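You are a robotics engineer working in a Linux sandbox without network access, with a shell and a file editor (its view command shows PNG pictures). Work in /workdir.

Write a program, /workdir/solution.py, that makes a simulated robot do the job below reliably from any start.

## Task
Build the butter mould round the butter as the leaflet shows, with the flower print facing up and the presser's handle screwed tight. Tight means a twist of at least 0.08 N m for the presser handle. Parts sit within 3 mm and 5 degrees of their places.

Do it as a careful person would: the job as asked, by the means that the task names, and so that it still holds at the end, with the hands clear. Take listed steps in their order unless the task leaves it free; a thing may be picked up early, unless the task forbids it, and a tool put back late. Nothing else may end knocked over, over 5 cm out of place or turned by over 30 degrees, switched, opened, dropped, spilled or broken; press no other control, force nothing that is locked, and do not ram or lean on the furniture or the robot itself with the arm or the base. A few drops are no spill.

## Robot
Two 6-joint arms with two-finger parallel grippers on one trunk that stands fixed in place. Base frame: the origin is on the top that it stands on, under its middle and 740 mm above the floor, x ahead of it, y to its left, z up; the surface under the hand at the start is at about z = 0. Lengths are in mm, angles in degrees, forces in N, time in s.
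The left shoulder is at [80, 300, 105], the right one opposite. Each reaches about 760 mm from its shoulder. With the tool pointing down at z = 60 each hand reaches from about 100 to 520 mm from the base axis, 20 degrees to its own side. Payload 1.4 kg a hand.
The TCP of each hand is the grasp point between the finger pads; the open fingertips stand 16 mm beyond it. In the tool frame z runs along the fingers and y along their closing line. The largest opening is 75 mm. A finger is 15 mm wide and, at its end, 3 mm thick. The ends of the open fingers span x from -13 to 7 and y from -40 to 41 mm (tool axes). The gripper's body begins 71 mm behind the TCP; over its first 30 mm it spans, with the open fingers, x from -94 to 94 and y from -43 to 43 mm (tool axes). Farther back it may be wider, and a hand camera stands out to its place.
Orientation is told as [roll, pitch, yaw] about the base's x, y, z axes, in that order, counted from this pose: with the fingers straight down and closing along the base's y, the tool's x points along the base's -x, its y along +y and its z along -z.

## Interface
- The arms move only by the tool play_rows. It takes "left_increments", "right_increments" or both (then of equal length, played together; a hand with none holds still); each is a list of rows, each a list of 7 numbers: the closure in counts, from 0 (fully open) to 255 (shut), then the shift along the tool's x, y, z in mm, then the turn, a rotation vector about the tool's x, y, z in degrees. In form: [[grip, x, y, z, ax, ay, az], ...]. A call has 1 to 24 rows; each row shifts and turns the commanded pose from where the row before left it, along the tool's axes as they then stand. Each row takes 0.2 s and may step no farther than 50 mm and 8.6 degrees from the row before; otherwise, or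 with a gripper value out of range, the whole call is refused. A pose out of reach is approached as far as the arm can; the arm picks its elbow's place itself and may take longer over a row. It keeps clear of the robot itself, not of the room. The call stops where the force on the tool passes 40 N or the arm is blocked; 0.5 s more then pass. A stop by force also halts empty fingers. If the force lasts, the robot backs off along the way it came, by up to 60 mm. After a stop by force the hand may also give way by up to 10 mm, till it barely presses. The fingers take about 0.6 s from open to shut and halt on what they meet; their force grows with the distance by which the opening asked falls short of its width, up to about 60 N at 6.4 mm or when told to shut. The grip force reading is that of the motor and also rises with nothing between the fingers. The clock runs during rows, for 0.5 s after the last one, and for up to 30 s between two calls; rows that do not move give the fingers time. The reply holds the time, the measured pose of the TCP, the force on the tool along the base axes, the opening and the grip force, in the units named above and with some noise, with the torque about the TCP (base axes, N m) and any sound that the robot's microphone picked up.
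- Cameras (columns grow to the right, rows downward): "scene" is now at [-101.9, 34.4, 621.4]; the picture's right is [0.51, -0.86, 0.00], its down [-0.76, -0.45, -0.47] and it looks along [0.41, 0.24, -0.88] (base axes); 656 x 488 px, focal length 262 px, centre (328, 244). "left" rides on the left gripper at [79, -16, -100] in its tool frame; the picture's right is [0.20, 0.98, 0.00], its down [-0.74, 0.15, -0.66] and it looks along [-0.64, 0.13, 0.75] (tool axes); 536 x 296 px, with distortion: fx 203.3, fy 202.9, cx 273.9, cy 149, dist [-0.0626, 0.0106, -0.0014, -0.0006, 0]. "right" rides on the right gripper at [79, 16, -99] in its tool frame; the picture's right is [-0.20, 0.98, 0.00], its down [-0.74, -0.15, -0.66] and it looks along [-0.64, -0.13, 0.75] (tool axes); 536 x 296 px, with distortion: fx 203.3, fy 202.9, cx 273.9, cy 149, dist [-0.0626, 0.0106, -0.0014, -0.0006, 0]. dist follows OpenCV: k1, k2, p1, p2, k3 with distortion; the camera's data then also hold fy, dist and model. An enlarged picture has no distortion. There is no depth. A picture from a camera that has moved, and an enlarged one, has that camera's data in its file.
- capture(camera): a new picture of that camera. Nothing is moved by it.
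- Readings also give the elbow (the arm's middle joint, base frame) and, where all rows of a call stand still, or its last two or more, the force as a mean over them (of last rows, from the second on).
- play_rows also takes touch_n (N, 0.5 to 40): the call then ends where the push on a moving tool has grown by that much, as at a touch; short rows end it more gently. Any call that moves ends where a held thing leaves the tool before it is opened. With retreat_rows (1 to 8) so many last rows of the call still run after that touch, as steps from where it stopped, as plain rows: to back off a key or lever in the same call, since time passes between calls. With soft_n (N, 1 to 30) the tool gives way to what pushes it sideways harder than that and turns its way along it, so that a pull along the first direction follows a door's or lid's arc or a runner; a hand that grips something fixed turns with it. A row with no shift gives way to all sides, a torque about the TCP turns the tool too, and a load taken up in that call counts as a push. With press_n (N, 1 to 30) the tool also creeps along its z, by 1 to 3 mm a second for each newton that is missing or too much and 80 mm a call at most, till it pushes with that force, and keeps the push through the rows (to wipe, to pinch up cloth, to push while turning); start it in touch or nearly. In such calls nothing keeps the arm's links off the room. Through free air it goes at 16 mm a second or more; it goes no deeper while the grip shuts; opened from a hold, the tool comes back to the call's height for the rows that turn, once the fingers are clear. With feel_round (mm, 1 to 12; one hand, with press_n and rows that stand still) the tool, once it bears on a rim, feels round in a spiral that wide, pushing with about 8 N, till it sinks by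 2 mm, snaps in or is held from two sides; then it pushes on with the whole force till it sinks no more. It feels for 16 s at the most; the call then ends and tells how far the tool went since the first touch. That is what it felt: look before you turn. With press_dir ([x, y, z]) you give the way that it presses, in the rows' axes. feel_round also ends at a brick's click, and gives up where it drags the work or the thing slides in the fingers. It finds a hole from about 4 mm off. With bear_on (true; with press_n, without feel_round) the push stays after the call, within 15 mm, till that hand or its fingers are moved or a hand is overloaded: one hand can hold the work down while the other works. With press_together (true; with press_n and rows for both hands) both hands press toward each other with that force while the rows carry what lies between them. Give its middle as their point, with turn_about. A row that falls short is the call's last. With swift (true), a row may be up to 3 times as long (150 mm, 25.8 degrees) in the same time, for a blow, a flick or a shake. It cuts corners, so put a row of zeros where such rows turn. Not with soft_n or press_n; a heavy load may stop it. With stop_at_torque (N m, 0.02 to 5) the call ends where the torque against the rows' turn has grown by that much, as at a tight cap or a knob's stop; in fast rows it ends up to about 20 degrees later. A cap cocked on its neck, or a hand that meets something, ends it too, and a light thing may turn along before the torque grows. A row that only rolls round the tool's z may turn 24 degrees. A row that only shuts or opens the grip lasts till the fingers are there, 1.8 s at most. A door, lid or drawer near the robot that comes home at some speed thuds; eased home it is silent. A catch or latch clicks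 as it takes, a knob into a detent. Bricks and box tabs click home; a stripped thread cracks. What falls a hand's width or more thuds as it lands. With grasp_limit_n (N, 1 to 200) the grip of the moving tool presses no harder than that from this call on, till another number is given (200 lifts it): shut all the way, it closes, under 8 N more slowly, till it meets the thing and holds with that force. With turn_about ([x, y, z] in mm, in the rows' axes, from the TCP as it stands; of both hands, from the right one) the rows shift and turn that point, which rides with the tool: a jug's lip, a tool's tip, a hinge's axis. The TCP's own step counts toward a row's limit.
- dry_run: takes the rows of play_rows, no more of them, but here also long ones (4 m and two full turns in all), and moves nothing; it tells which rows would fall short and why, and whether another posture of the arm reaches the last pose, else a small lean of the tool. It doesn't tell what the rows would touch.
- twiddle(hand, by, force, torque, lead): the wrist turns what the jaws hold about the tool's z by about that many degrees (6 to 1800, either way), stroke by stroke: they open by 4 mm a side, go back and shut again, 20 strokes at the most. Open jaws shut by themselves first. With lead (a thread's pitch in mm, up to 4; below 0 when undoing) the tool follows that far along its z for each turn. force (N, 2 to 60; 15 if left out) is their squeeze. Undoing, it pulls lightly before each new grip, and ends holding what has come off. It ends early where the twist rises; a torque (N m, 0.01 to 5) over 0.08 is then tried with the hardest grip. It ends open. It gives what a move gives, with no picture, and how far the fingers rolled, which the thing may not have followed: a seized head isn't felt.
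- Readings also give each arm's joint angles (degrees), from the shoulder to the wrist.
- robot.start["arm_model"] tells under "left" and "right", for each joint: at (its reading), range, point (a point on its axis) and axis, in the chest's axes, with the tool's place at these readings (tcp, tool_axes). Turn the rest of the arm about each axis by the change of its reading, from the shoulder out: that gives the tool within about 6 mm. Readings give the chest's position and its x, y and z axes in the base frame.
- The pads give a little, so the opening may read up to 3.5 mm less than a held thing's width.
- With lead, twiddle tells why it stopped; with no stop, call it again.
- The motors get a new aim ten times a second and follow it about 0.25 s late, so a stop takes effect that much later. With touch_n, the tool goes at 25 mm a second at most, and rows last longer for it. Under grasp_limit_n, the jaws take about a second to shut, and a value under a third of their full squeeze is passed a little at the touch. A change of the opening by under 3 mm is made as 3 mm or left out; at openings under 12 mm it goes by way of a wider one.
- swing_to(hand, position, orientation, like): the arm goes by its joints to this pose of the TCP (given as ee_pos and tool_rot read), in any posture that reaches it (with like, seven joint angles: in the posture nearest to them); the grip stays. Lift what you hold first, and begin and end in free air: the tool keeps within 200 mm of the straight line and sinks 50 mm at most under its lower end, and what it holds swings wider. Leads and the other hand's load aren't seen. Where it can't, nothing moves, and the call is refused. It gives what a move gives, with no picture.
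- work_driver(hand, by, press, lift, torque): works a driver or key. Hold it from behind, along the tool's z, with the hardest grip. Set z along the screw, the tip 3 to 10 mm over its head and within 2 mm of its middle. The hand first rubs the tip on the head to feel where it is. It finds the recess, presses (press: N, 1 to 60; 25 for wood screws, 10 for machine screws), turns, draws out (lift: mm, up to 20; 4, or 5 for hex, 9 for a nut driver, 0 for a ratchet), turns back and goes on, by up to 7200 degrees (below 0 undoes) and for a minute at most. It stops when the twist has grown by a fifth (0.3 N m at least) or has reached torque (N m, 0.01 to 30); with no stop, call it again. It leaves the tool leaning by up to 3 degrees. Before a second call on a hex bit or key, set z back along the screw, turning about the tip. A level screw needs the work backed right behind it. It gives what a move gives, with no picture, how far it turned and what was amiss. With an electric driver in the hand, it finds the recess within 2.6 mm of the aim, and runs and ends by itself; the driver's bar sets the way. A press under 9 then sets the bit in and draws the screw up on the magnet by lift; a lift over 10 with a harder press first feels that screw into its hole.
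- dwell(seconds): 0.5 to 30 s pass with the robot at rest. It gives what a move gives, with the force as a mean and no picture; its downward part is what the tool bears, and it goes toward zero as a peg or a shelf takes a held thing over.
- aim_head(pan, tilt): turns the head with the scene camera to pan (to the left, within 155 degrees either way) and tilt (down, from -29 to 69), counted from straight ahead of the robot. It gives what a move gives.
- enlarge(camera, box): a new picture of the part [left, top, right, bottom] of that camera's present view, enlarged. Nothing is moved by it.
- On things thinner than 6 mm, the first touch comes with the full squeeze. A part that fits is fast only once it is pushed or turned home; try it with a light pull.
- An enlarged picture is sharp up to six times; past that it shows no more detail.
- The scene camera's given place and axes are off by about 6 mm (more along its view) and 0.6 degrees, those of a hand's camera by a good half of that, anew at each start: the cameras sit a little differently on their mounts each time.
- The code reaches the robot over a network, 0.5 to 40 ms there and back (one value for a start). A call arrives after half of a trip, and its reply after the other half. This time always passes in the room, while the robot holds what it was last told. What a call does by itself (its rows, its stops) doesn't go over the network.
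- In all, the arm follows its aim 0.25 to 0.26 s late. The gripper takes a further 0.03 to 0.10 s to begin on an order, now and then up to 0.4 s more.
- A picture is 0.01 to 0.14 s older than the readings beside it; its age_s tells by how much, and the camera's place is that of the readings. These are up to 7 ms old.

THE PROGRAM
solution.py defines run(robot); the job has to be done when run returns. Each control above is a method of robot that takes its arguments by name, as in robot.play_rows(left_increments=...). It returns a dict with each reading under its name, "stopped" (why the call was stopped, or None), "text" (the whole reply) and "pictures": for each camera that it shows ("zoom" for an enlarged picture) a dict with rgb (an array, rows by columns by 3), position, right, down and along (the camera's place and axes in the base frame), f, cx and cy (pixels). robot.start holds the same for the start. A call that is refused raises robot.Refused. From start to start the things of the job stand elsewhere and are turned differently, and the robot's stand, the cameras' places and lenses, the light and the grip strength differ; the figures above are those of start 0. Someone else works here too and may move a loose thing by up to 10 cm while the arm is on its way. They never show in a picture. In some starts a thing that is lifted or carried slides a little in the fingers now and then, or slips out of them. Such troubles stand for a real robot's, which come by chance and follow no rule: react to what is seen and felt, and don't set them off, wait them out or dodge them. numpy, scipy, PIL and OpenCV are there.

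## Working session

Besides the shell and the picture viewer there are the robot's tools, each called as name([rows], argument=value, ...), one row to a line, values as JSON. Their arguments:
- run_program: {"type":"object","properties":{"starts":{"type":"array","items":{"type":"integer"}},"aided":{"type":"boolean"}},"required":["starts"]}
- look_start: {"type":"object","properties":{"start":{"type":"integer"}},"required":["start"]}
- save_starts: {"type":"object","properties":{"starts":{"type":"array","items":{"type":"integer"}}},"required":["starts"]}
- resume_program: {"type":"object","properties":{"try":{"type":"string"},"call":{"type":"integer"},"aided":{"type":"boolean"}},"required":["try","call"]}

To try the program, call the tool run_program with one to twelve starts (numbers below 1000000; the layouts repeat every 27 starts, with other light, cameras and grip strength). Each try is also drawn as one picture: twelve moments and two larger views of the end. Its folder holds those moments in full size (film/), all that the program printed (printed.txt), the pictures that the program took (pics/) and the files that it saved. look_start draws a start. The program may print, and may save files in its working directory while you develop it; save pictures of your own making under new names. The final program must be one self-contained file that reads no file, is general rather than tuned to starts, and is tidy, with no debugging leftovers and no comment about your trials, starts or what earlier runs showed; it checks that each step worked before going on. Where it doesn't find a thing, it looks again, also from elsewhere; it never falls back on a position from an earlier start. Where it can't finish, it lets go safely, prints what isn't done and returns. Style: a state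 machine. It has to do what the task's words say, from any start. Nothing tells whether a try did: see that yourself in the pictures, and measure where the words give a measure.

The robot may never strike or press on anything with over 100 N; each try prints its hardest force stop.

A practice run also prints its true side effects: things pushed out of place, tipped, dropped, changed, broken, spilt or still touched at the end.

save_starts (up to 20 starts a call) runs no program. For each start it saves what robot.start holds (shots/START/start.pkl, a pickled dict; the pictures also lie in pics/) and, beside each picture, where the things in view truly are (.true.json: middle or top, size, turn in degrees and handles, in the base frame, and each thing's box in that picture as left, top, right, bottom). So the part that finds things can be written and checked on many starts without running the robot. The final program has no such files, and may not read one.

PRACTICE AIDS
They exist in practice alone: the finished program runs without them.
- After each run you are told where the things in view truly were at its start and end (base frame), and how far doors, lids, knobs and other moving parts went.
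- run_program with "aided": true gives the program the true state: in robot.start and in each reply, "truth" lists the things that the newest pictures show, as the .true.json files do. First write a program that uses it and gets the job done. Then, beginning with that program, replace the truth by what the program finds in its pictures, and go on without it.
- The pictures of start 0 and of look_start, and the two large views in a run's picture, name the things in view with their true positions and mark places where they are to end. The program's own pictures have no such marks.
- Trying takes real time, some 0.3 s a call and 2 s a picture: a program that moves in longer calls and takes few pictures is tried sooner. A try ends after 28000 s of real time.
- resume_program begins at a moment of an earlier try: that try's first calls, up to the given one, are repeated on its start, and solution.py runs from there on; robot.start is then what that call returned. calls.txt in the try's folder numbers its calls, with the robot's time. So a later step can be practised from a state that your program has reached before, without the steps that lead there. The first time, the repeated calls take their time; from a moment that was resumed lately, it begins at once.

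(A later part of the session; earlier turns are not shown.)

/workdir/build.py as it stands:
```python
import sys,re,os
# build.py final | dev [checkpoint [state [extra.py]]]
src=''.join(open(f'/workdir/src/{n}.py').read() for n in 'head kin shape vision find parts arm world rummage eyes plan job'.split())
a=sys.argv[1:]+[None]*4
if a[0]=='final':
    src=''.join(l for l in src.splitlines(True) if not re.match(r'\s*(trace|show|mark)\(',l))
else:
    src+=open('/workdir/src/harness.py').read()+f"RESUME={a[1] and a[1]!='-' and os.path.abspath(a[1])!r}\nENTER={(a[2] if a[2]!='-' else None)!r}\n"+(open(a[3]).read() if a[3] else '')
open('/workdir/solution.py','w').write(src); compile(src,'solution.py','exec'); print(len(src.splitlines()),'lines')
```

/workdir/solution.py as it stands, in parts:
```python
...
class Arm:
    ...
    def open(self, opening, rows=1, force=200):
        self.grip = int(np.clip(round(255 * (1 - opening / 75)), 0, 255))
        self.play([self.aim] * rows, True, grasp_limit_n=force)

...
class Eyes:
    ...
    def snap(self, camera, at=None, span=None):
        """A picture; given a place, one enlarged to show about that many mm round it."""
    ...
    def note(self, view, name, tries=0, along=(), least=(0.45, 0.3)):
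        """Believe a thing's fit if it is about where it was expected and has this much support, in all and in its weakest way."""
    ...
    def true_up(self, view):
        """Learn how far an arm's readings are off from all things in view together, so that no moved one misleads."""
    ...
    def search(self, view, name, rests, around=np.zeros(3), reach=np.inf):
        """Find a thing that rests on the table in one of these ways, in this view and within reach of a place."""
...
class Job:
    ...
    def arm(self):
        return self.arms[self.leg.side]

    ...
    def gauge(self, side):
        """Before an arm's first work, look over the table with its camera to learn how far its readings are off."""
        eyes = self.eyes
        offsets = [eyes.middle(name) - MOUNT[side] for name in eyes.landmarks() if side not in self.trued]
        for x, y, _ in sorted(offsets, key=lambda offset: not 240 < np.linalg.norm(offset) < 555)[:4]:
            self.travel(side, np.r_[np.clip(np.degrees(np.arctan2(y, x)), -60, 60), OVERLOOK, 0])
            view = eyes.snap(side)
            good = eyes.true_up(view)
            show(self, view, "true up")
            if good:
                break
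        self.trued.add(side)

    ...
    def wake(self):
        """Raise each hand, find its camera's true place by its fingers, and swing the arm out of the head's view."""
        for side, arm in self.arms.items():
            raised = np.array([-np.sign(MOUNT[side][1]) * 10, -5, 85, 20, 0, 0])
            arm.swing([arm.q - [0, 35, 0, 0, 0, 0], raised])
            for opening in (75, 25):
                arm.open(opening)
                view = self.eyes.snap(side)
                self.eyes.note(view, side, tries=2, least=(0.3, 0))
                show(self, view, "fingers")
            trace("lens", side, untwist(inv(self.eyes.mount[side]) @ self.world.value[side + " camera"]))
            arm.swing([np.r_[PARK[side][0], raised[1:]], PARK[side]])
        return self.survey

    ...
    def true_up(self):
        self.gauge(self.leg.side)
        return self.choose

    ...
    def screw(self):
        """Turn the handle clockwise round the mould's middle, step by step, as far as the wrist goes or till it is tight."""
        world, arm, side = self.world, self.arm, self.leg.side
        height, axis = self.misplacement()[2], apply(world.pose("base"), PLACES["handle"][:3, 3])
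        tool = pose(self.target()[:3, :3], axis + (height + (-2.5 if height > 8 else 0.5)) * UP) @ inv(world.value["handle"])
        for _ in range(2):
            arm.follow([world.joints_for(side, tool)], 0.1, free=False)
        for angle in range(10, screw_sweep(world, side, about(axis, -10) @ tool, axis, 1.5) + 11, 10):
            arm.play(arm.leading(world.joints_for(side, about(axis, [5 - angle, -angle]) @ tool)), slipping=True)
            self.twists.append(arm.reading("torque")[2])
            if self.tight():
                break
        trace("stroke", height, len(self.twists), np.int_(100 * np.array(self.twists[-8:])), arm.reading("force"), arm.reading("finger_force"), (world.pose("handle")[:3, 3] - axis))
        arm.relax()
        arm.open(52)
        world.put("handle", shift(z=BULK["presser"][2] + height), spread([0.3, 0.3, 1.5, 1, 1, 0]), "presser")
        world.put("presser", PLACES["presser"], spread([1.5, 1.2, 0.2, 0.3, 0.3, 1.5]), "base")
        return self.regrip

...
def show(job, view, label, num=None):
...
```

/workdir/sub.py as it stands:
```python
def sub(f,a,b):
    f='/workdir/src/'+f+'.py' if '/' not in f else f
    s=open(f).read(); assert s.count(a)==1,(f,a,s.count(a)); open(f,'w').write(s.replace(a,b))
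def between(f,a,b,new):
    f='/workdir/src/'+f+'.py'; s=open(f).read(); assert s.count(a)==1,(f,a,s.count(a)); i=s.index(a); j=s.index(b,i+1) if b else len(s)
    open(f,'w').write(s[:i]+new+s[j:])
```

```bash
cd /workdir; cat src/plan.py
```

```text
# ---------------------------------------------------------------- planning grips and paths

Grip = namedtuple("Grip", "T width slack depth drop cost")
Node = namedtuple("Node", "goal T entry skew")
Leg = namedtuple("Leg", "name side grip spin goal place cost")
# The heights over its place at which a part has to find its way into, or on to, something.
GATES = {"plate": [7], "butter": [-1.5], "side": [8], "end": [68], "yoke": [30, 8], "presser": [8], "handle": [14]}
# The height of the line about which a part may be tipped on its way in, and by how many degrees at each height.
SKEW_IN = {"yoke": (22, [0, 8, 20], [6, 12, 22]), "end": (0, [30, 55, 68], [0, 3, 7])}
SKEW_OUT = {"yoke": (36, [0], [25]), "butter": (24, [0, 30], [10, 20]), "plate": (6, [0, 10], [4, 12]),
            "presser": (8, [0, 10], [4, 12]), "side": (70, [0], [5]), "end": (62, [0], [5])}
CLEAR = 8.0


def hand_balls(side, opening):
    """Balls (x, y, z, radius) that fill the hand, in the tool's axes; the first are the points of the fingers' ends."""
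    half, eye = opening / 2, -17 if side == "left" else 17
    tips = [(x, s * (half + y), z, 0) for z, back, front, inner, outer in np.linspace(FINGER[0], FINGER[1], TIPS // 8)
            for x in (back, front) for y in (inner, outer) for s in (-1, 1)]
    bones = [(x, s * (half + y), z, r) for z, back, y, r in ((-25, -33, 7.5, 9), (-45, -52, 13, 14))
             for x in np.linspace(back, -2, 4) for s in (-1, 1)]
    body = [(x, y, -71, 21) for x in (-78, -44, -10) for y in (-max(half + 12, 28), 0, max(half + 12, 28))]
    rest = [(-44, 0, z, 38) for z in (-110, -150, -190)] + [(85, eye, -112, 25), (55, eye, -112, 18), (20, 0, -112, 18)]
    return np.array(tips + bones + body + rest, float)


TIPS = 64
HAND = len(hand_balls("left", 0))
UNDERSIDE = np.array([(-78, 0, -71, 21), (-44, 0, -110, 38), (87, 0, -107, 25), (-33, 0, -25, 9)], float)
ARM_BALLS = [np.array(b, float) for b in ([(0, 0, 264, 55), (0, 0, 190, 45)], [(-20, 0, z, 50) for z in (50, 120, 190, 252)],
                                          [(0, 0, 35, 42), (-30, 0, 74, 40), (-65, 0, 74, 40)])]


def pinch(top, width, depth, drop=0.0, xs=(0,), yaws=(0,), cost=0.0):
    """Grips at many leans about the closing line, with the fingertips this deep below a top face; they let go at the height drop."""
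    grips = []
    for lean in range(-45, 66, 5):
        a = np.radians(lean)
        low = max(z * np.cos(a) + u * np.sin(a) for u, z in ((6.5, 6), (-6, 6), (-25, -20)))
        grips += [Grip(top @ shift(x, 0, low - depth) @ turn("z", yaw) @ turn("y", 180 - lean) @ shift(z=-10),
                       width, min(18, 75 - width), depth, drop, cost + (lean / 45) ** 2) for x in xs for yaw in yaws]
    return grips


TOP = {kind: shift(z=bulk[2]) for kind, bulk in BULK.items()}
GRIPS = {
    "plate": pinch(TOP["plate"], 50, 9.5) + pinch(TOP["plate"], 50, 9.5, xs=(-42, -21, 21, 42), cost=1.0),
    "butter": pinch(TOP["butter"], 47, 32),
    "side": pinch(TOP["side"], 12, 20, 1, (-75, 0, 75), (0, 180)) + pinch(TOP["side"], 12, 24, 1, (-88, 88), (0, 180), 1.5)
    + pinch(TOP["side"], 12, 9, 5, yaws=(0, 180), cost=9.0),
    "end": pinch(TOP["end"], 11.4, 6.5, 3) + pinch(TOP["end"], 11.4, 6.5, 3, (-13, 13), cost=1.0)
    + pinch(TOP["end"], 11.4, 10, 9.5, cost=6.0) + pinch(TOP["end"], 58, 11, 14.5, yaws=(90,), cost=10.0),
    "yoke": pinch(TOP["yoke"], 14, 12, 1) + pinch(TOP["yoke"], 14, 12, 3, (-40, 40), cost=1.0),
    "presser": pinch(TOP["presser"], 50, 7.5, 5) + pinch(TOP["presser"], 50, 7.5, 5, (-42, -21, 21, 42), cost=2.0),
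    "handle": [Grip(shift(z=35) @ turn("y", 180 - lean) @ shift(z=-6), 36, 18, 26, 0, (lean / 120) ** 2) for lean in range(-130, 131, 5)],
}


def fits(kind, grip):
    """Whether the open hand keeps clear of the part itself."""
    balls, planes = hand_balls("left", grip.width + 6), SHAPES[kind].planes
    return ((planes[..., :3] @ apply(grip.T, balls[:, :3]).T - planes[..., 3:]).max(1) > 0.7 * balls[:, 3] + 1).all()


def righting_grips(kind):
    """Grips from all sides, to stand a fallen part up; a side board that lies flat is too wide for all but those on a corner tooth."""
    x, y, z, _ = BULK[kind]
    middle, half = (shift(z=32), [51, 7, 10]) if kind == "yoke" else (centre(kind), [x, y, z / 2])
    grips = []
    for R in Rotation.create_group("O").as_matrix().round() if kind not in ("butter", "handle") else []:
        along, across, up = np.abs(R.T @ half)
        if across < 31:
            xs = np.unique(np.clip([12 - along, 24 - along, 0, along - 24, along - 12], -max(along - 12, 0), max(along - 12, 0)))
            grips += pinch(middle @ pose(R) @ shift(z=up), 2 * across, min(2 * up - 2.2, 16), np.inf, xs, cost=1.0)[::2]
        if kind == "side" and R[0, 1] and R[1, 2]:
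            for end in (-95.25, 95.25):
                for grip in pinch(shift(end, 0, 72) @ pose(R) @ shift(z=6), 9.5, 10, np.inf, cost=3.0):
                    outward = (grip._replace(T=shift(z=d) @ grip.T, slack=10) for d in np.arange(3, 7.6, 0.5))
                    grips += itertools.islice((g for g in outward if fits(kind, g)), 1)
    return [grip for grip in grips if fits(kind, grip)]


def way_in(kind, part, hold):
    """The direction from which the fingers slide on to a part, and how far they go past its outline."""
    tool = part @ hold
    tilt = tool[..., 2, 1:2]
    way = UP - tilt * tool[..., :3, 1] - 0.15 * np.abs(tilt) * tool[..., :3, 2]
    way = (way / np.linalg.norm(way, axis=-1, keepdims=True))[..., None]
    tips = apply(tool, [(6.5, 0, 16), (-6, 0, 16), (-25, 0, -10)])
    return way[..., 0], (apply(part, corners(kind)[::1 + 12 * (kind == "handle")]) @ way).max((-2, -1)) - (tips @ way).min((-2, -1))


def skin(kind):
    """Balls that cover a carried thing."""
    x, y, z, r = BULK[kind]
    points = grid(np.linspace(-x, x, int(x / 8) + 1), np.linspace(-y, y, int(y / 12) + 1 + (y > 0)), [r, z / 2, z - r])
    return np.c_[points, np.full(len(points), r)]


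class Solids:
    """Boxes with rounded outlines, each given as a pose and a bulk."""

    def __init__(self, solids):
        self.frames = np.array([inv(T) for T, _ in solids], np.float32)
        self.sizes = np.array([size for _, size in solids], np.float32)

    def gaps(self, centres):
        """From each point to the nearest solid."""
        p = centres.reshape(-1, 3).astype(np.float32) @ np.swapaxes(self.frames[:, :3, :3], 1, 2) + self.frames[:, None, :3, 3]
        x, y, z, r = self.sizes.T[..., None]
        u, v = np.abs(p[..., 0]) - x, np.abs(p[..., 1]) - y
        aside = np.hypot(np.maximum(u, 0), np.maximum(v, 0)) + np.minimum(np.maximum(u, v), 0) - r
        over = np.abs(p[..., 2] - z / 2) - z / 2
        gap = np.hypot(np.maximum(aside, 0), np.maximum(over, 0)) + np.minimum(np.maximum(aside, over), 0)
        return gap.min(0).reshape(centres.shape[:-1])


def body(less):
    """The arms' feet and shoulders and the mast, as the robot keeps clear of them, less a margin."""
    solids = [(shift(*at[:2]), size) for at in MOUNT.values() for size in ((0, 71, 62, 45), (0, 0, 145, 47))]
    solids += [(np.eye(4), (0, 0, 52, 57)), (np.eye(4), (0, 0, 125, 37)), (shift(41) @ turn("y", -21), (0, 0, 700, 23 + less))]
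    return [(T, (x, y, z - less, r - less)) for T, (x, y, z, r) in solids]


BODY = Solids(body(0))


def from_upper_arm(upper, centres):
    own = (centres - upper[..., None, :3, 3]) @ upper[..., :3, :3]
    own[..., 2] -= np.clip(own[..., 2], 0, UPPER)
    return np.linalg.norm(own, axis=-1)


def own_gap(side, qs, balls):
    """How near the arm comes to where the robot, going by its readings, stops it short of its own body."""
    *links, tool = frames(side, qs)
    centres = apply(tool, balls[:HAND, :3])
    gaps = [np.minimum(BODY.gaps(centres), from_upper_arm(links[0], centres) - 48) - 0.65 * balls[:HAND, 3]]
    gaps += [BODY.gaps(apply(T, b[:, :3])) - 0.7 * b[:, 3] for T, b in zip(links[1:], ARM_BALLS[1:])]
    return np.concatenate(gaps, -1).min(-1)


class Room(Solids):
    """Everything that an arm has to keep clear of."""

    def __init__(self, world, leaving=()):
        self.world = world
        solids = [(world.pose(n), BULK[kind_of(n)]) for n in world.things()
                  if n not in leaving and kind_of(n) != "leaflet" and world.parent[n] not in MOUNT]
        if "leaflet" in world.value:
            solids.append((world.pose("leaflet") @ shift(y=96) @ turn("x", 27) @ shift(y=-40), (215, 50, 305, 0)))
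        if "presser" in world.things() and "presser" not in leaving and world.parent["presser"] not in MOUNT:
            solids.append((world.pose("presser"), (0, 0, 29, 6)))
        super().__init__(solids + body(10) + [(shift(z=-1000), (2000, 2000, 1000, 0))])

    def clearance(self, side, qs, balls):
        """For sets of joint readings: the gap of each of these balls in the tool's axes, then that of the arm, and last the own gap."""
        *links, _ = frames(side, qs + self.world.value[side + " joints"])
        centres = apply(self.world.tool_at(side, qs), balls[:, :3])
        gaps = np.minimum(self.gaps(centres), from_upper_arm(links[0], centres) - 35) - balls[:, 3]
        arm = np.concatenate([self.gaps(apply(T, b[:, :3])) - b[:, 3] for T, b in zip(links, ARM_BALLS)], -1)
        return np.c_[gaps, arm.min(-1), own_gap(side, qs, balls) - 3]


def strain(q):
    """The cost of a posture: nothing in the midst of the joints' ranges, without bound near their ends."""
    room = leeway(q, 6)
    return np.where(room > 1.5, np.minimum(8 / np.maximum(room, 1), 8) ** 1.5 * 0.5, np.inf)


def leaning(world, side, T, pivot, step, room, daring=0.0):
    """Joint readings for the tool's pose T, leaned outward about a point as far as the wrist needs it."""
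    outward = flat(*pivot[:2], np.degrees(np.arctan2(*(pivot - MOUNT[side])[1::-1])), pivot[2])
    qs = world.joints_for(side, outward @ turn("y", -step * np.arange(24)) @ inv(outward) @ T)
    return np.clip(qs[np.argmax(np.minimum(leeway(qs, daring), room))], 0.5 - HIGH, HIGH - 0.5)


def above(world, side, T, height):
    """Joint readings that hold the tool this much higher."""
    return leaning(world, side, shift(z=height) @ T, T[:3, 3] + height * UP, 3.0, 4.0)


def entering(world, side, skew, T, hold, height):
    """Joint readings, and their cost, that hold a part this much above the pose T, tipped as far as reach asks and fit allows."""
    pivot, heights, limits = skew or (0, [0], [0])
    skews = np.linspace(-1, 1, 21 if skew else 1) * np.interp(height, heights, limits)
    tools = shift(z=height) @ T @ shift(z=pivot) @ turn("x", skews) @ shift(z=-pivot) @ hold
    qs = world.joints_for(side, tools)
    costs = strain(qs) + np.abs(skews) / 3
    if np.isfinite(costs.min()):
        return qs[costs.argmin()], costs.min()
    return leaning(world, side, tools[leeway(qs).argmax()], T[:3, 3] + height * UP, 0.25, 1.5, 6.0), np.inf


def find_path(world, side, start, end, balls):
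    """Joint stops that lead from start to end clear of everything, by way of raised or folded postures if need be."""
    room = Room(world)
    ends = room.clearance(side, np.array([start, end]), balls).min(0)

    def detours(q, swerves):
        T = world.tool_at(side, q)
        raised = [above(world, side, T, h) for h in (25, 60, 130)]
        swerved = [[above(world, side, shift(*aside) @ T, 70)] for aside in swerves]
        return [[], raised[:1], raised[:2], raised, raised[:2] + [folded(q)], *swerved]

    known = {}

    def cost(a, b):
        key = (*a, *b)
        if key not in known:
            qs = between(a, b, 2.5)
            gaps = room.clearance(side, qs, balls)
            steps = np.linalg.norm(np.diff(world.tool_at(side, qs)[:, :3, 3], axis=0), axis=1)
            tight = np.clip(1 - gaps.min(1) / 35, 0, 2) ** 2
            barred = (gaps < np.minimum(CLEAR, ends - 1.0)).any() or leeway(qs[1:]).min() < min(1, leeway(start), leeway(end)) - 1
            known[key] = steps.sum() + np.abs(b - a).max() * 3 + 12 * steps @ (tight[1:] + tight[:-1]) + 1e5 * barred
        return known[key]

    for swerves in ([], circle(0, 0, 70, 8)):
        paths = [[start, *out, *back[::-1], end] for out, back in itertools.product(detours(start, swerves), detours(end, swerves))]
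        price, path = min(((sum(map(cost, p, p[1:])), p) for p in paths), key=lambda pair: pair[0])
        if price < 1e5:
            return path[1:]
    return None


def lookout(world, sides, place, aside):
    """The arm, and its joint readings, whose camera best sees this place from above."""
    options = []
    for side in sides:
        heading = np.degrees(np.arctan2(*(place - MOUNT[side])[1::-1]))
        qs = np.pad(grid(heading + np.arange(-30, 31, 10), np.arange(-40, 55, 5), np.arange(45, 135, 5)), ((0, 0), (0, 3))) + [0, 0, 0, 82, 0, 0]
        miss = np.linalg.norm(apply(world.tool_at(side, qs), [[-30, aside, 170]])[:, 0] - place, axis=1)
        miss += 1e3 * ((Room(world).clearance(side, qs, hand_balls(side, 75)).min(1) < 20) | (leeway(qs) < 2))
        miss += 3 * np.maximum(150 - world.tool_at(side, qs)[:, 2, 3], 0)
        options.append((miss.min(), side, qs[miss.argmin()]))
    return min(options)[1:]


def about(axis, degrees):
    return shift(*axis) @ turn("z", degrees) @ shift(*-axis)


def screw_sweep(world, side, tools, axis, margin=3):
    """How many degrees the tool can be turned clockwise round an upright axis."""
    fine = leeway(world.joints_for(side, about(axis, -np.arange(0, 141, 10)) @ tools[..., None, :, :])) > margin
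    return 10 * np.cumprod(fine, -1).sum(-1) - 10


def entry_of(world, name):
    """How far a part has to be lifted to come free."""
    return {"rack": 14, "base": GATES[kind_of(name)][0], "presser": 14}.get(world.parent[name], 4)


class Router:
    """Finds the cheapest way to bring a part to a goal: in one grip, or by setting it down to grip it anew."""

    def __init__(self, world, name, goals, failed, held, righting):
        self.world, self.name, self.kind, self.goals, self.failed = world, name, kind_of(name), goals, failed
        self.grips = GRIPS[self.kind] + (righting_grips(self.kind) if righting else []) + ([held] if held else [])
        self.holds, self.drops, self.prices = (np.array([getattr(g, field) for g in self.grips]) for field in ("T", "drop", "cost"))
        self.rests = [np.eye(4)] + (toppled(self.kind) if righting or self.kind == "handle" else [])
        self.spins = turn("z", np.array(SPINS.get(self.kind, [0, 180]), float))
        self.room = Room(world, [name])
        self.nodes = [Node(None, world.pose(name), entry_of(world, name), SKEW_OUT.get(self.kind))]
        self.nodes += [Node(goal, T, GATES[self.kind][0], SKEW_IN.get(self.kind)) for goal, T in goals.items()]
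        self.costs = np.array([self.reach(node) for node in self.nodes])
        self.checked = set()
        if held:
            start = 0, 0, list(MOUNT).index(world.parent[name]), len(self.grips) - 1
            self.costs[0] = np.inf
            self.costs[start] = 0
            self.checked.add(start)

    def reach(self, node):
        """Costs by the arms' reach alone, for each spin, arm and grip."""
        goal, T, entry, skew = node
        costs = np.full((len(self.spins), 2, len(self.grips)), np.inf, np.float32)
        parts = (T @ self.spins)[:, None]
        tools = parts @ self.holds
        rise = np.maximum(entry + CLEAR, way_in(self.kind, parts, self.holds)[1] + 5 + (self.drops if goal else 0))
        lowest = (tools[..., 2, :3] @ UNDERSIDE[:, :3].T - UNDERSIDE[:, 3]).min(-1) + tools[..., 2, 3]
        usable = (np.abs(tools[..., 2, 1]) < (0.9 if node is self.nodes[0] and self.kind != "handle" else 0.3)) & (lowest > 0) & (rise < 150)
        for s, side in enumerate(MOUNT):
            near = usable & (np.linalg.norm(tools[..., :2, 3] - MOUNT[side][:2], axis=-1) < 700)
            lifted = tools[near]
            lifted[:, 2, 3] += rise[near]
            costs[:, s][near] = np.maximum(*(strain(self.world.joints_for(side, tool)) for tool in (tools[near], lifted)))
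            for k, g in np.argwhere(near & (costs[:, s] > 0.5) & np.isfinite(self.drops)) if skew else []:
                costs[k, s, g] = max(entering(self.world, side, skew, parts[k, 0], self.holds[g], h)[1] for h in (0, rise[k, g]))
            if goal == "handle":
                onward = screw_sweep(self.world, side, shift(z=entry) @ tools, T[:3, 3])
                costs[:, s] += np.where(onward >= 40, 3 - np.minimum(onward, 120) / 40 + 30 * (1 + tools[..., 2, 2]), np.inf)
            costs[:, s] += 8 * tools[..., 2, 1] ** 2 + self.prices / 2
        return costs

    def check(self, n, k, s, g):
        """Add the cost of coming close to other things, to the robot's body, and to postures that have failed."""
        (goal, T, entry, skew), grip, side = self.nodes[n], self.grips[g], list(MOUNT)[s]
        part, skew = T @ self.spins[k], skew if np.isfinite(grip.drop) else None
        way, sunk = way_in(self.kind, part, grip.T)
        low = grip.drop if goal else 0
        qs = [entering(self.world, side, skew, shift(*h * (way - UP)) @ part, grip.T, h)[0]
              for h in np.linspace(low, max(entry + CLEAR, low + sunk + 5), 3)]
        qs.append(above(self.world, side, shift(*sunk * way) @ part @ grip.T, 60))
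        gaps = self.room.clearance(side, np.array(qs), hand_balls(side, grip.width + (6 if goal else grip.slack)))
        tips, rest, own = gaps[:3, :TIPS].min(), gaps[:3, TIPS:-1].min(), gaps[:, -1].min()
        barred = tips < (3 if goal and self.kind == "side" else 0.9) or rest < -6 or own < -3
        shun = sum(2.5 * np.exp(-np.sum((q - qs[0]) ** 2) / 200) for arm, q in self.failed if arm == side)
        self.costs[n, k, s, g] += np.inf if barred else 2 * max(0, 1 - rest / 15) ** 2 + max(0, -rest) + 0.4 * max(0, 15 - own) + shun
        self.checked.add((n, k, s, g))

    def add_rests(self, free):
        """Offer places on the table where the part may be set down."""
        for step in np.argwhere(np.isfinite(self.costs)).tolist():
            if tuple(step) not in self.checked:
                self.check(*step)
        spots = []
        for rest in self.rests if np.isfinite(self.costs[0]).any() else []:
            x, y, _ = np.ptp(apply(rest, corners(self.kind)), axis=0) / 2
            ring = np.c_[circle(0, 0, max(x, 40) + 20, 12), np.full(12, 60)]
            area = grid(np.linspace(-x - 15, x + 15, 9), np.linspace(-y - 25, y + 25, 5), [0])
            period = 360 // len(self.spins) if rest[2, 2] > 0.9 else 360
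            for place in grid(np.arange(120, 560, 45), np.arange(-630, 631, 45), range(0, period, 45 if self.kind == "handle" else 30)):
                T = flat(*place)
                if self.room.gaps(apply(T, area) + 22 * UP).min() > 15 and free(apply(T, area)):
                    spots.append((Node(None, T @ rest, 4, None), 1 - self.room.gaps(apply(T, ring)).min() / 60))
        spots = [spots[i] for i in np.random.default_rng(0).permutation(len(spots))[:1000]]
        self.nodes += [node for node, _ in spots]
        self.costs = np.array([*self.costs, *(self.reach(node) + 0.5 * crowding for node, crowding in spots)])

    def route(self, busy, most):
        """The first leg of the best route of at most so many legs."""
        first_rest = 1 + len(self.goals)
        for _ in range(400):
            costs = self.costs.min(1).reshape(len(self.nodes), -1)
            left = np.where(np.arange(len(self.nodes)) < first_rest, 0.0, np.inf).astype(np.float32)
            left[0], stages = np.inf, []
            for _ in range(most):
                onward = costs + left[:, None]
                carry = onward.min(0)
                stages.append((onward, costs + carry))
                left[first_rest:] = stages[-1][1][first_rest:].min(1) + 3.0
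            total = costs[0] + carry + np.repeat([0 if side == busy else 0.4 for side in MOUNT], len(self.grips))
            if not np.isfinite(total.min()):
                return None
            steps, n, hold = [], 0, total.argmin()
            for stage in range(most - 1, -1, -1):
                s, g = divmod(hold, len(self.grips))
                steps += [(m, self.costs[m, :, s, g].argmin(), s, g) for m in (n, stages[stage][0][:, hold].argmin())]
                n = steps[-1][0]
                if n < first_rest:
                    break
                hold = stages[stage - 1][1][n].argmin()
            unchecked = set(steps) - self.checked
            if not unchecked:
                (_, k, s, g), (n, j, _, _) = steps[:2]
                goal, T = self.nodes[n][:2]
                place = T @ self.spins[j] @ inv(self.spins[k])
                return Leg(self.name, list(MOUNT)[s], self.grips[g], self.spins[k], goal, place, total.min())
            for step in unchecked:
                self.check(*step)
        return None


def choose_leg(world, names, goals, busy, free, failed, held=None):
    """The next move for any of these like parts toward any of these goals; the simplest routes are tried first."""
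    legs = []
    for most, righting, enough in ((1, False, 6), (3, False, 18), (4, True, np.inf)):
        for name in names:
            router = Router(world, name, goals, failed, held, righting)
            if most > 1:
                router.add_rests(free)
            legs += filter(None, [router.route(busy, most)])
        if any(leg.cost < enough for leg in legs):
            return min(legs, key=lambda leg: leg.cost)
    return None
```

```bash
cd /workdir; python3 - <<'E'
from sub import *
sub('job','        arm.open(52)\n','        arm.open(72)\n')
E
python3 build.py final; python3 -m pyflakes solution.py 2>&1 | head; cat src/eyes.py
```

```text
2448 lines
python3.13: No module named pyflakes


# ---------------------------------------------------------------- looking

LOOSE = ["leaflet", "crock", "bowl", "base", "rack", "butter", "saucer", "plate", "presser", "yoke 1", "yoke 2", "handle"]
SCENERY = {"leaflet": 0.3, "crock": 0.3, "bowl": 0.25, "saucer": 0.6}


def seated(kind):
    """The play that a part has in its place."""
    if kind == "butter":
        return spread([2.5, 1.5, 0.2, 0.2, 0.2, 1.5])
    return spread([0.8, 0.6, 0.2, 1.2 if BULK[kind][1] < 10 else 0.2, 0.2, 0.7])


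def askew(kind, T):
    """The guess that a part has not quite found its way into its place."""
    return T, spread([3, 1, 3, 6, 1.5, 0.5] if kind == "side" else [4, 3, 4, 3, 3, 3]), 0.15


def shut_in(world, name):
    """Whether other parts hold this one in its place."""
    kinds = [kind_of(n) for n in world.things() if world.parent[n] in ("base", "presser")]
    later, count = {"plate": ("butter", 1), "butter": ("side", 2), "side": ("yoke", 2), "end": ("side", 2),
                    "yoke": ("presser", 1)}.get(kind_of(name), ("handle", 1))
    return kinds.count(later) >= count


class Eyes:
    """Takes pictures and brings the world up to date with them."""

    def __init__(self, robot, world):
        self.robot, self.world = robot, world
        self.lens = {camera: View(picture) for camera, picture in robot.start["pictures"].items()}
        self.mount = {side: world.value[side + " camera"] for side in world.arms}
        self.table, self.lost, self.fallen = None, {}, set()

    def snap(self, camera, at=None, span=None):
        """A picture; given a place, one enlarged to show about that many mm round it."""
        if at is None:
            reply = self.robot.capture(camera=camera)
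        else:
            lens = self.lens[camera]
            lens.T = self.world.pose(camera + " camera")
            depth = max((at - lens.T[:3, 3]) @ lens.T[:3, 2], 50.0)
            half = lens.size / 2 * np.clip(span * lens.f / depth / lens.size[1], 1 / 6, 0.9)
            middle = np.clip(lens.project(at), half, lens.size - half)
            reply = self.robot.enlarge(camera=camera, box=np.r_[middle - half, middle + half].round().tolist())
        view = View(reply["pictures"][camera if at is None else "zoom"])
        if camera == "scene":
            self.world.value["head"] = view.T
        else:
            self.world.arms[camera].q = inverse(camera, view.T @ inv(self.mount[camera]))
        view.camera = camera + " camera"
        view.T = self.world.pose(view.camera)
        return view

    def middle(self, name):
        return apply(self.world.pose(name), [0, 0, BULK[kind_of(name)][2] / 2])

    def close_up(self, name):
        return self.snap("scene", self.middle(name), 2.2 * BULK[kind_of(name)][0] + 90)

    def note(self, view, name, tries=0, along=(), least=(0.45, 0.3)):
        """Believe a thing's fit if it is about where it was expected and has this much support, in all and in its weakest way."""
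        s = self.world.sight(view, name, tries, along)
        credible = s.support > least[0] and s.weakest > least[1] and s.amount > 8 and s.surprise < 30
        trace(" note", view.camera[0], name, s.support, s.weakest, int(s.amount), s.surprise, s.move, credible)
        if credible:
            self.world.believe(s)
        return credible

    def agreement(self, views, name, tries=0, along=()):
        """How well a thing fits these pictures about where it is thought to be, from 0 to 1."""
        sightings = [self.world.sight(view, name, tries, along) for view in views]
        weights = np.array([min(s.amount, 40) for s in sightings])
        trace("  whole", np.array([(s.support, s.weakest) for s in sightings]).ravel()) if name == "base" else 0
        return (weights @ [(s.support + s.weakest) / 2 for s in sightings] + 0.38 * 10) / (weights.sum() + 10)

    def weigh(self, views, name, tries, along=()):
        """Fit a thing to these pictures in turn, and tell how well the outcome agrees with all of them."""
        for view in views:
            self.note(view, name, tries, along, (0.35, 0))
        return self.agreement(views, name, 0, along)

    def recheck(self, views, name, guesses, tries=0):
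        """Fit a part where it is thought to be, unless another guess (pose, covariance, handicap) fits clearly better."""
        world = self.world
        before = world.saved()
        outcomes = [(self.weigh(views, name, tries), world.saved())]
        for (T, cov, handicap), order in itertools.product(guesses, (views, views[::-1])):
            if max(outcome[0] for outcome in outcomes) + handicap < 0.78:
                world.restore(before)
                world.put(name, T, cov, world.parent[name])
                outcomes.append((self.weigh(order, name, 4) - handicap, world.saved()))
        best = max(outcomes, key=lambda outcome: outcome[0])
        world.restore((best if best[0] > 0.35 else outcomes[0])[1])
        trace(" MISHAP" if np.abs(untwist(inv(before[0][name]) @ world.value[name])).max() > 2.5 else " no mishap", name, np.array([o[0] for o in outcomes]), untwist(inv(before[0][name]) @ world.value[name]))
        return best[0] > 0.35

    def note_held(self, views, name):
        """Fit a part in the fingers, where it may have swung round the pads or slid."""
        world, T = self.world, self.world.value[name]
        world.loosen(name, spread([0.3, 0, 0.3, 0, 0.3, 0], inv(T)))
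        swung, slid = spread([0.8, 0.3, 0.8, 0.3, 3, 0.3], inv(T)), spread([3, 0.3, 3, 0.5, 4, 0.5], inv(T))
        return self.recheck(views, name, [(T, swung, 0.03), (T, slid, 0.12)])

    def regain_mould(self, views, latest):
        """Find the mould anew, with the head first, if it has been pushed or the arm is farther off than usual."""
        world, before = self.world, self.world.saved()
        settled = [name for name in world.children("base") if name != latest]
        usual = self.agreement(views, "base", 1, settled)
        if usual < 0.6:
            world.loosen("base", spread([7, 7, 0, 0, 0, 2]))
            world.loosen(kind_of(views[0].camera), spread(4 * SLACK))
            anew = self.weigh([views[-1], *views[:-1]], "base", 4, settled)
            trace("REGAIN" if anew > usual + 0.08 else " no regain", usual, anew)
            if anew < usual + 0.08:
                world.restore(before)
            if max(usual, anew) < 0.3:
                raise Setback("the base has been moved")

    def note_mould(self, views, latest=None):
        """Fit the base and the parts on it, of which the latest and the side boards may be askew; returns those still there."""
        world = self.world
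        world.loosen("base", spread([0.2, 0.2, 0, 0, 0, 0.1]))
        self.regain_mould(views, latest)
        for view in views:
            self.note(view, "base", 1, least=(0.4, 0))
        seen = set()
        for name in world.children("base"):
            kind, T = kind_of(name), world.value[name]
            guesses = [(nearest_place(kind, T), seated(kind), 0.06)]
            if name == latest or kind == "side" and not shut_in(world, name):
                guesses.append(askew(kind, T))
            elif kind in ("plate", "butter"):
                self.note(views[0], name)
                seen.add(name)
                continue
            world.loosen(name, spread([0.1, 0.1, 0, 0.3, 0, 0]))
            if self.recheck(views, name, guesses):
                seen.add(name)
        return seen

    def views(self, side, name, span=75):
        """Pictures of a part from a hand, as a whole and close up, and from the head."""
        return [self.snap(side), self.snap(side, self.middle(name), span), self.snap("scene", self.middle(name), 210)]

    def landmarks(self):
        """The things on the table whose shapes are known well, the largest first."""
        names = [n for n in self.world.things() if self.world.parent[n] is None and n not in SCENERY]
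        return sorted(names, key=lambda n: -sum(BULK[kind_of(n)]))

    def in_view(self, view):
        return [n for n in self.landmarks() if self.faces(view, n)]

    def true_up(self, view):
        """Learn how far an arm's readings are off from all things in view together, so that no moved one misleads."""
        world, names = self.world, self.in_view(view)
        if names:
            s = world.sight(view, names[0], 4, names[1:] + [child for n in names for child in world.children(n)])
            trace("true_up", names, s.support, int(s.amount), s.surprise, s.move)
            if s.support > 0.3 and s.amount > 40:
                world.believe(s._replace(after=s.after + 0.02 * s.before))
                return sum(self.note(view, n, 1, world.children(n)) for n in names) > 0
        return False

    def anchor(self, view, leaving=None):
        """Learn where a hand's camera is from the known things that it shows."""
        for name in self.in_view(view):
            if name != leaving:
                self.note(view, name, 3, self.world.children(name))
        view.T = self.world.pose(view.camera)
        return view

    def take_in(self, view, wanted):
        """Fit what stands in a view; if the wanted thing is not where it was, doubt the arm first, then look round for it."""
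        world, side = self.world, kind_of(view.camera)
        wanted = world.parent[wanted] or wanted
        self.anchor(view, wanted)
        before, T, load = world.saved(), world.pose(wanted), world.children(wanted)
        if self.note(view, wanted, 3, load) or load and self.note(view, wanted, 3):
            return True
        if side in world.arms:
            world.loosen(side, spread(3 * SLACK))
            if self.note(view, wanted, 4, load, (0.55, 0.4)):
                return True
            world.restore(before)
        if world.parent[wanted] or world.sight(view, wanted, 0).amount < 12:
            return False
        self.stand(wanted, T, (14, 14, 8))
        if self.note(view, wanted, 4, load, (0.55, 0.4)) or self.search(view, wanted, [levelled(kind_of(wanted), T)], T[:3, 3], 150):
            return True
        world.restore(before)
        return False

    def faces(self, view, name):
        offset = apply(inv(view.T), self.middle(name))
        return 50 < offset[2] < 500 and view.covers(view.project(self.middle(name)), 15)

    def bare(self, points):
        """Whether the head saw nothing but table at these points."""
        return lookup(self.table.maps["table"], self.table.project(points)[None]).mean() > 0.93

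    def on_table(self, points):
        columns, rows = np.clip(self.table.project(points * [1, 1, 0]), 0, self.table.size - 1).astype(int).T
        return self.table.maps["top"][rows, columns] > 0.5

    def stand(self, name, T, doubt=(8, 8, 7)):
        """Suppose a thing at rest on the table."""
        kind, (x, y, yaw) = kind_of(name), doubt
        height, lean = {"handle": (0.7, 2.0), "butter": (2.0, 0.3)}.get(kind, (0.2, 0.1))
        middle = apply(T, [0, 0, BULK[kind][2] / 2])
        self.world.put(name, T, spread([x, y, height, lean, lean, yaw], inv(T) @ shift(*middle)))

    def holed(self, view, name):
        """Whether a plate shows the dark pin holes of the print plate."""
        world, eye, ratios = self.world, view.T[:3, 3], [1.0]
        for x in (-42, 42):
            points = apply(world.pose(name), np.c_[np.r_[circle(x, 0, 2, 8), circle(x, 0, 9, 8)], np.full(16, BULK[name][2])])
            if np.median(world.surroundings(view, [name]).cast(eye, points - eye)[0]) > 0.99:
                hole, rim = np.median(lookup(view.colour, view.project(points).reshape(2, 8, 2))[..., 0], 1)
                ratios.append(hole / max(rim, 1))
        return min(ratios) < 0.68

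    def identify(self, view, name, T, rest):
        """Put a thing at a place that its colour suggests, and tell how well its edges bear that out."""
        kind, world = kind_of(name), self.world
        stubby = np.ptp(apply(rest, corners(kind))[:, :2], axis=0).max() < 80
        trials, doubt = [], (5, 5, 15) if stubby else (8, 8, 7)
        for yaw in range(0, 360, 45 if stubby else 180 if kind in ("rack", "side", "yoke") else 360):
            self.stand(name, T @ turn("z", yaw) @ rest, doubt)
            trials.append((world.sight(view, name, 1 if stubby else 3, world.children(name)), yaw))
        s, yaw = max(trials, key=lambda trial: trial[0].support * np.sqrt(trial[0].amount))
        self.stand(name, T @ turn("z", yaw) @ rest, 5 * np.array(doubt))
        size = np.sum(BULK[kind]) * view.f / np.linalg.norm(self.middle(name) - view.T[:3, 3])
        world.believe(s._replace(before=s.H @ world.cov @ s.H.T + UNSHARP))
        view.T = world.pose(view.camera)
        good = s.amount > 0.15 * size and s.surprise < 40
        if kind in ("plate", "presser"):
            good &= self.holed(view, name) == (kind == "plate")
        trace("identify", name, T[:2, 3], s.support, s.weakest, s.amount / size, s.surprise, good)
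        return s.support * good

    def search(self, view, name, rests, around=np.zeros(3), reach=np.inf):
        """Find a thing that rests on the table in one of these ways, in this view and within reach of a place."""
        kind, world = kind_of(name), self.world
        leaving = [name, *world.children(name)]
        hidden = cover(view, [apply(world.pose(n), corners(kind_of(n))) for n in world.things()
                              if n not in leaving and (kind_of(n), kind) != ("saucer", "butter")] + world.limb_corners())

        def possible(places):
            return (np.linalg.norm((places - around)[:, :2], axis=1) < reach) & (self.on_table(places) | (kind in SCENERY))

        if not hasattr(view, "maps"):
            view.maps = colour_maps(view)
        spots = [(*found, rest) for rest in rests for found in spot(kind, outline(kind, rest), view, hidden, 6, possible)]
        before = world.saved()
        outcomes = [(0.45, before)]
        for score, T, rest in sorted(spots, key=lambda found: -found[0]):
            if score < SCENERY.get(kind, 0.25) or outcomes[-1][0] > 0.7:
                break
            if kind in SCENERY:
                self.stand(name, T)
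                return True
            world.restore(before)
            close = self.snap("scene", T[:3, 3] + 20 * UP, 2.2 * BULK[kind][0] + 90) if view.camera == "scene camera" else view
            outcomes.append((self.identify(close, name, T, rest), world.saved()))
        best = max(outcomes, key=lambda outcome: outcome[0])
        world.restore(best[1])
        return best is not outcomes[0]

    def lose(self, name, fallen=True):
        """Forget a thing's pose; a part is then looked for round where it was, lying any way if it may have fallen."""
        if kind_of(name) in GATES:
            self.lost[name] = self.middle(name) * [1, 1, 0] + 20 * UP, 150
            (self.fallen.add if fallen else self.fallen.discard)(name)
        self.world.forget(name)

    def missing(self):
        return [name for name in self.lost if name not in self.world.value]

    def widen(self, name):
        """Look farther afield next time, and in the end all over the table."""
        place, reach = self.lost.pop(name)
        if reach < 400:
            self.lost[name] = place, 2 * reach
        else:
            self.fallen.discard(name)

    def refit(self, view, name):
        """Whether a thing is still where it was; a board may have been jolted, so that it leans."""
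        world, kind, T = self.world, kind_of(name), self.world.value[name]
        guesses = [(T, spread([3, 0.7, 0.3, 6, 0.3, 0.5]), 0.04)] if kind in ("side", "end") else []
        if world.parent[name] is None:
            world.loosen(name, spread([1, 1, 0, 0, 0, 0], inv(T)))
        elif world.parent[name] == "base":
            guesses.append(askew(kind, T))
            if kind == "butter":
                world.put(name, nearest_place(kind, T), seated(kind), "base")
        return self.recheck([view], name, guesses, 2)

    def unfastened(self):
        """The things that may have moved, each before those that it holds."""
        world = self.world
        for name in sorted(world.things(), key=lambda n: (world.parent[n] is not None, kind_of(n) != "side")):
            if name not in SCENERY and not (world.parent[name] in ("base", "presser") and shut_in(world, name)):
                yield name

    def review(self, wide):
        """Lose what the head no longer sees where it was; base and rack are looked for with all that they hold."""
        world = self.world
        for name in self.unfastened():
            if self.refit(self.close_up(name), name):
                continue
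            trace("review: gone", name)
            if world.children(name):
                self.search(wide, name, [USUAL_REST.get(name, np.eye(4))])
            else:
                self.lose(name, world.parent[name] is not None)

    def clues(self, view, name):
        """What a view tells of a lost part, once the boards that it may have jolted are fitted anew."""
        self.anchor(view)
        for other in self.unfastened():
            if kind_of(other) in ("side", "end") and view.covers(view.project(self.middle(other))):
                self.refit(view, other)
        return Clues(self.world, view, kind_of(name))

    def lay(self, name, T):
        """Suppose a part at this pose; it belongs to the mould if it is in, or on the way into, one of its places there."""
        world, kind = self.world, kind_of(name)
        parent = "presser" if kind == "handle" else "base"
        if parent in world.value:
            own = inv(world.pose("base")) @ T
            x, y, z, *turns = untwist(inv(nearest_place(kind, own)) @ own)
            if np.hypot(x, y) < 8 and -5 < z < max(GATES[kind][0], 5) and np.linalg.norm(turns) < 20:
                return world.put(name, inv(world.pose(parent)) @ T, spread([2] * 6, centre(kind)), parent)
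        world.put(name, T, spread([2.5] * 6, centre(kind)))

    def adopt(self, views, name, poses):
        """Believe the one of these poses, either way round, that close views bear out best; tells whether it is good enough."""
        world, kind, outcomes, tried = self.world, kind_of(name), [], []
        before, middle = world.saved(), centre(kind_of(name))
        for T in poses:
            if len(tried) > 2 or any(np.linalg.norm((T @ middle - U @ middle)[:3, 3]) < 4 for U in tried):
                continue
            tried.append(T)
            for flipped in T @ middle @ FLIPS @ inv(middle):
                world.restore(before)
                self.lay(name, flipped)
                agreement = self.weigh(views, name, 1)
                sightings = [world.sight(view, name, 0) for view in views]
                outcomes.append((sum((s.support - 0.4) * s.amount for s in sightings), agreement, world.saved()))
        _, agreement, best = max(outcomes, key=lambda outcome: outcome[0])
        world.restore(best if agreement > 0.42 else before)
        trace("adopt", name, agreement, np.array([o[0] for o in outcomes]).round())
        if agreement > 0.42:
            self.lay(name, self.right_way_up(views[-1], name))
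            self.weigh(views, name, 0)
        return agreement > 0.42

    def right_way_up(self, view, name):
        """Among the poses in which a part has the same outline, the most upright; the print plate's flower tells its top."""
        kind, middle = kind_of(name), centre(kind_of(name))
        alike = turn("x", np.arange(0, 360, 90)) if kind == "butter" else FLIPS[:2 if kind in ("end", "plate") else 1]
        T = max(self.world.pose(name) @ middle @ alike @ inv(middle), key=lambda U: U[2, 2])
        if kind == "plate":
            facing = T if apply(inv(T), view.T[:3, 3])[2] > 6 else T @ middle @ FLIPS[1] @ inv(middle)
            light = lookup(view.colour, view.project(apply(facing, grid(range(-30, 31), range(-12, 13), [12])))[None])[..., 0]
            trace("flower", np.percentile(light, 10) / np.percentile(light, 75))
            return facing if np.percentile(light, 10) < 0.8 * np.percentile(light, 75) else facing @ middle @ FLIPS[1] @ inv(middle)
        return T

    def discover(self, view, any_way=False):
        """Search a view for all that is not known yet."""
        world = self.world
        for name in LOOSE + list(IN_RACK) * any_way:
            kind = kind_of(name)
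            if name in world.value or name in self.fallen or kind in SCENERY and view is not self.table:
                continue
            if name == "rack":
                for board in sorted(IN_RACK.keys() - world.value.keys()):
                    world.put(board, IN_RACK[board], spread([2, 0.6, 0.2, 1, 0.1, 0.3]), "rack")
            if not self.search(view, name, [USUAL_REST.get(kind, np.eye(4))] + (toppled(kind) if any_way and kind in GATES else [])):
                world.forget(name)

    def survey(self):
        """Look over the table with the head: is all still where it was, and where is what is not known yet?"""
        view = self.snap("scene")
        view.maps = colour_maps(view)
        if self.table is None:
            view.maps["top"] = table_top(view, cover(view, self.world.limb_corners()))
            self.table = view
        self.review(view)
        self.discover(view)
```

```bash
cd /workdir; python3 - <<'E'
from sub import *
sub('job','''            view = eyes.snap(side)
            good = eyes.true_up(view)
            show(self, view, "true up")
            if good:
''','''            if eyes.true_up(eyes.snap(side)):
''')
sub('job','''                view = self.eyes.snap(side)
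                self.eyes.note(view, side, tries=2, least=(0.3, 0))
                show(self, view, "fingers")
''','''                self.eyes.note(self.eyes.snap(side), side, tries=2, least=(0.3, 0))
''')
E
cat > lint.py <<'E'
import ast,re,sys,collections
src=open('/workdir/solution.py').read(); t=ast.parse(src)
loads=collections.Counter(n.id for n in ast.walk(t) if isinstance(n,ast.Name) and isinstance(n.ctx,ast.Load))
attrs=collections.Counter(n.attr for n in ast.walk(t) if isinstance(n,ast.Attribute) and isinstance(n.ctx,ast.Load))
import builtins
top=set()
for n in t.body:
    names=[]
    if isinstance(n,(ast.FunctionDef,ast.ClassDef)): names=[n.name]
    elif isinstance(n,(ast.Import,ast.ImportFrom)): names=[(a.asname or a.name) for a in n.names]
    else: names=[m.id for m in ast.walk(n) if isinstance(m,ast.Name) and isinstance(m.ctx,ast.Store)]
    for x in names:
        if x in top and not isinstance(n,(ast.Assign,ast.For)) : print('redefined',x)
        top.add(x)
        if not loads[x] and x!='run': print('unused top',x)
for c in t.body:
    if isinstance(c,ast.ClassDef):
        for f in c.body:
            if isinstance(f,ast.FunctionDef) and not attrs[f.name] and not f.name.startswith('__'): print('unused method',c.name,f.name)
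for n in ast.walk(t):
    if isinstance(n,ast.Attribute) and isinstance(n.ctx,ast.Store) and not attrs[n.attr]: print('unused attr',n.attr,n.lineno)
for f in ast.walk(t):
    if isinstance(f,ast.FunctionDef):
        st={n.id for n in ast.walk(f) if isinstance(n,ast.Name) and isinstance(n.ctx,ast.Store)}|{a.arg for a in ast.walk(f) if isinstance(a,ast.arg)}|{g.name for g in ast.walk(f) if isinstance(g,ast.FunctionDef) and g is not f}|{h.name for h in ast.walk(f) if isinstance(h,ast.ExceptHandler)}
        ld={n.id for n in ast.walk(f) if isinstance(n,ast.Name) and isinstance(n.ctx,ast.Load)}
        for x in st-ld-{'_','self',None}: print('unused local',f.name,x)
        if f.col_offset<=4 and (f in t.body or any(isinstance(c,ast.ClassDef) and f in c.body for c in t.body)):
            for x in ld-st-top-set(dir(builtins)): print('UNDEFINED',f.name,x)
print('longest',sorted((len(l) for l in src.splitlines()))[-5:], len(src))
for i,l in enumerate(src.splitlines()):
    if '#' in l or re.search(r'print\(|open\(.[/a-z]*\.|truth',l): print(i+1,l[:170])
E
python3 build.py final; python3 lint.py; head -12 solution.py
```

```text
2445 lines
unused local __init__ reach1
unused local __init__ reach2
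unused local adopt kind
unused local watch world
longest [139, 140, 141, 145, 147] 126562
125 # ---------------------------------------------------------------- shapes
306 # ---------------------------------------------------------------- fitting shapes to pictures
500 # ---------------------------------------------------------------- spotting things by their colour
620 # ---------------------------------------------------------------- the things of the job
667 # Half length, half width, height and the radius by which the outline is rounded out.
716 # ---------------------------------------------------------------- driving an arm
848 # ---------------------------------------------------------------- what is known of arms, cameras and things
1002 # ---------------------------------------------------------------- finding a part that lies any way
1140 # ---------------------------------------------------------------- looking
1527 # ---------------------------------------------------------------- planning grips and paths
1532 # The heights over its place at which a part has to find its way into, or on to, something.
1534 # The height of the line about which a part may be tipped on its way in, and by how many degrees at each height.
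1906 # ---------------------------------------------------------------- the job
1936     # ---- helpers
2078     # ---- states: getting ready
2129     # ---- states: moving a part
2137         self.arm.open(leg.grip.width + leg.grip.slack)
2167             arm.open(leg.grip.width + leg.grip.slack)
2263         arm.open(leg.grip.width + 3.5, force=8)
2264         arm.open(leg.grip.width + (7 if leg.grip.width < 20 and leg.goal else min(leg.grip.slack, 14)))
2300     # ---- states: the handle
2358     # ---- states: after a setback, and the end
2371             self.arm.open(self.arm.reading("opening") + 8, 3, 8)
2427         print("The mould is built and its handle is tight.")
2431         print(f"Not done: {', '.join(goal for goal in PLACES if goal not in self.filled) or 'parking'} ({self.trouble}).")
import itertools
from collections import namedtuple
from contextlib import suppress
from functools import partial

import cv2
import numpy as np
from scipy.spatial.transform import Rotation

UP = np.array([0.0, 0.0, 1.0])
```

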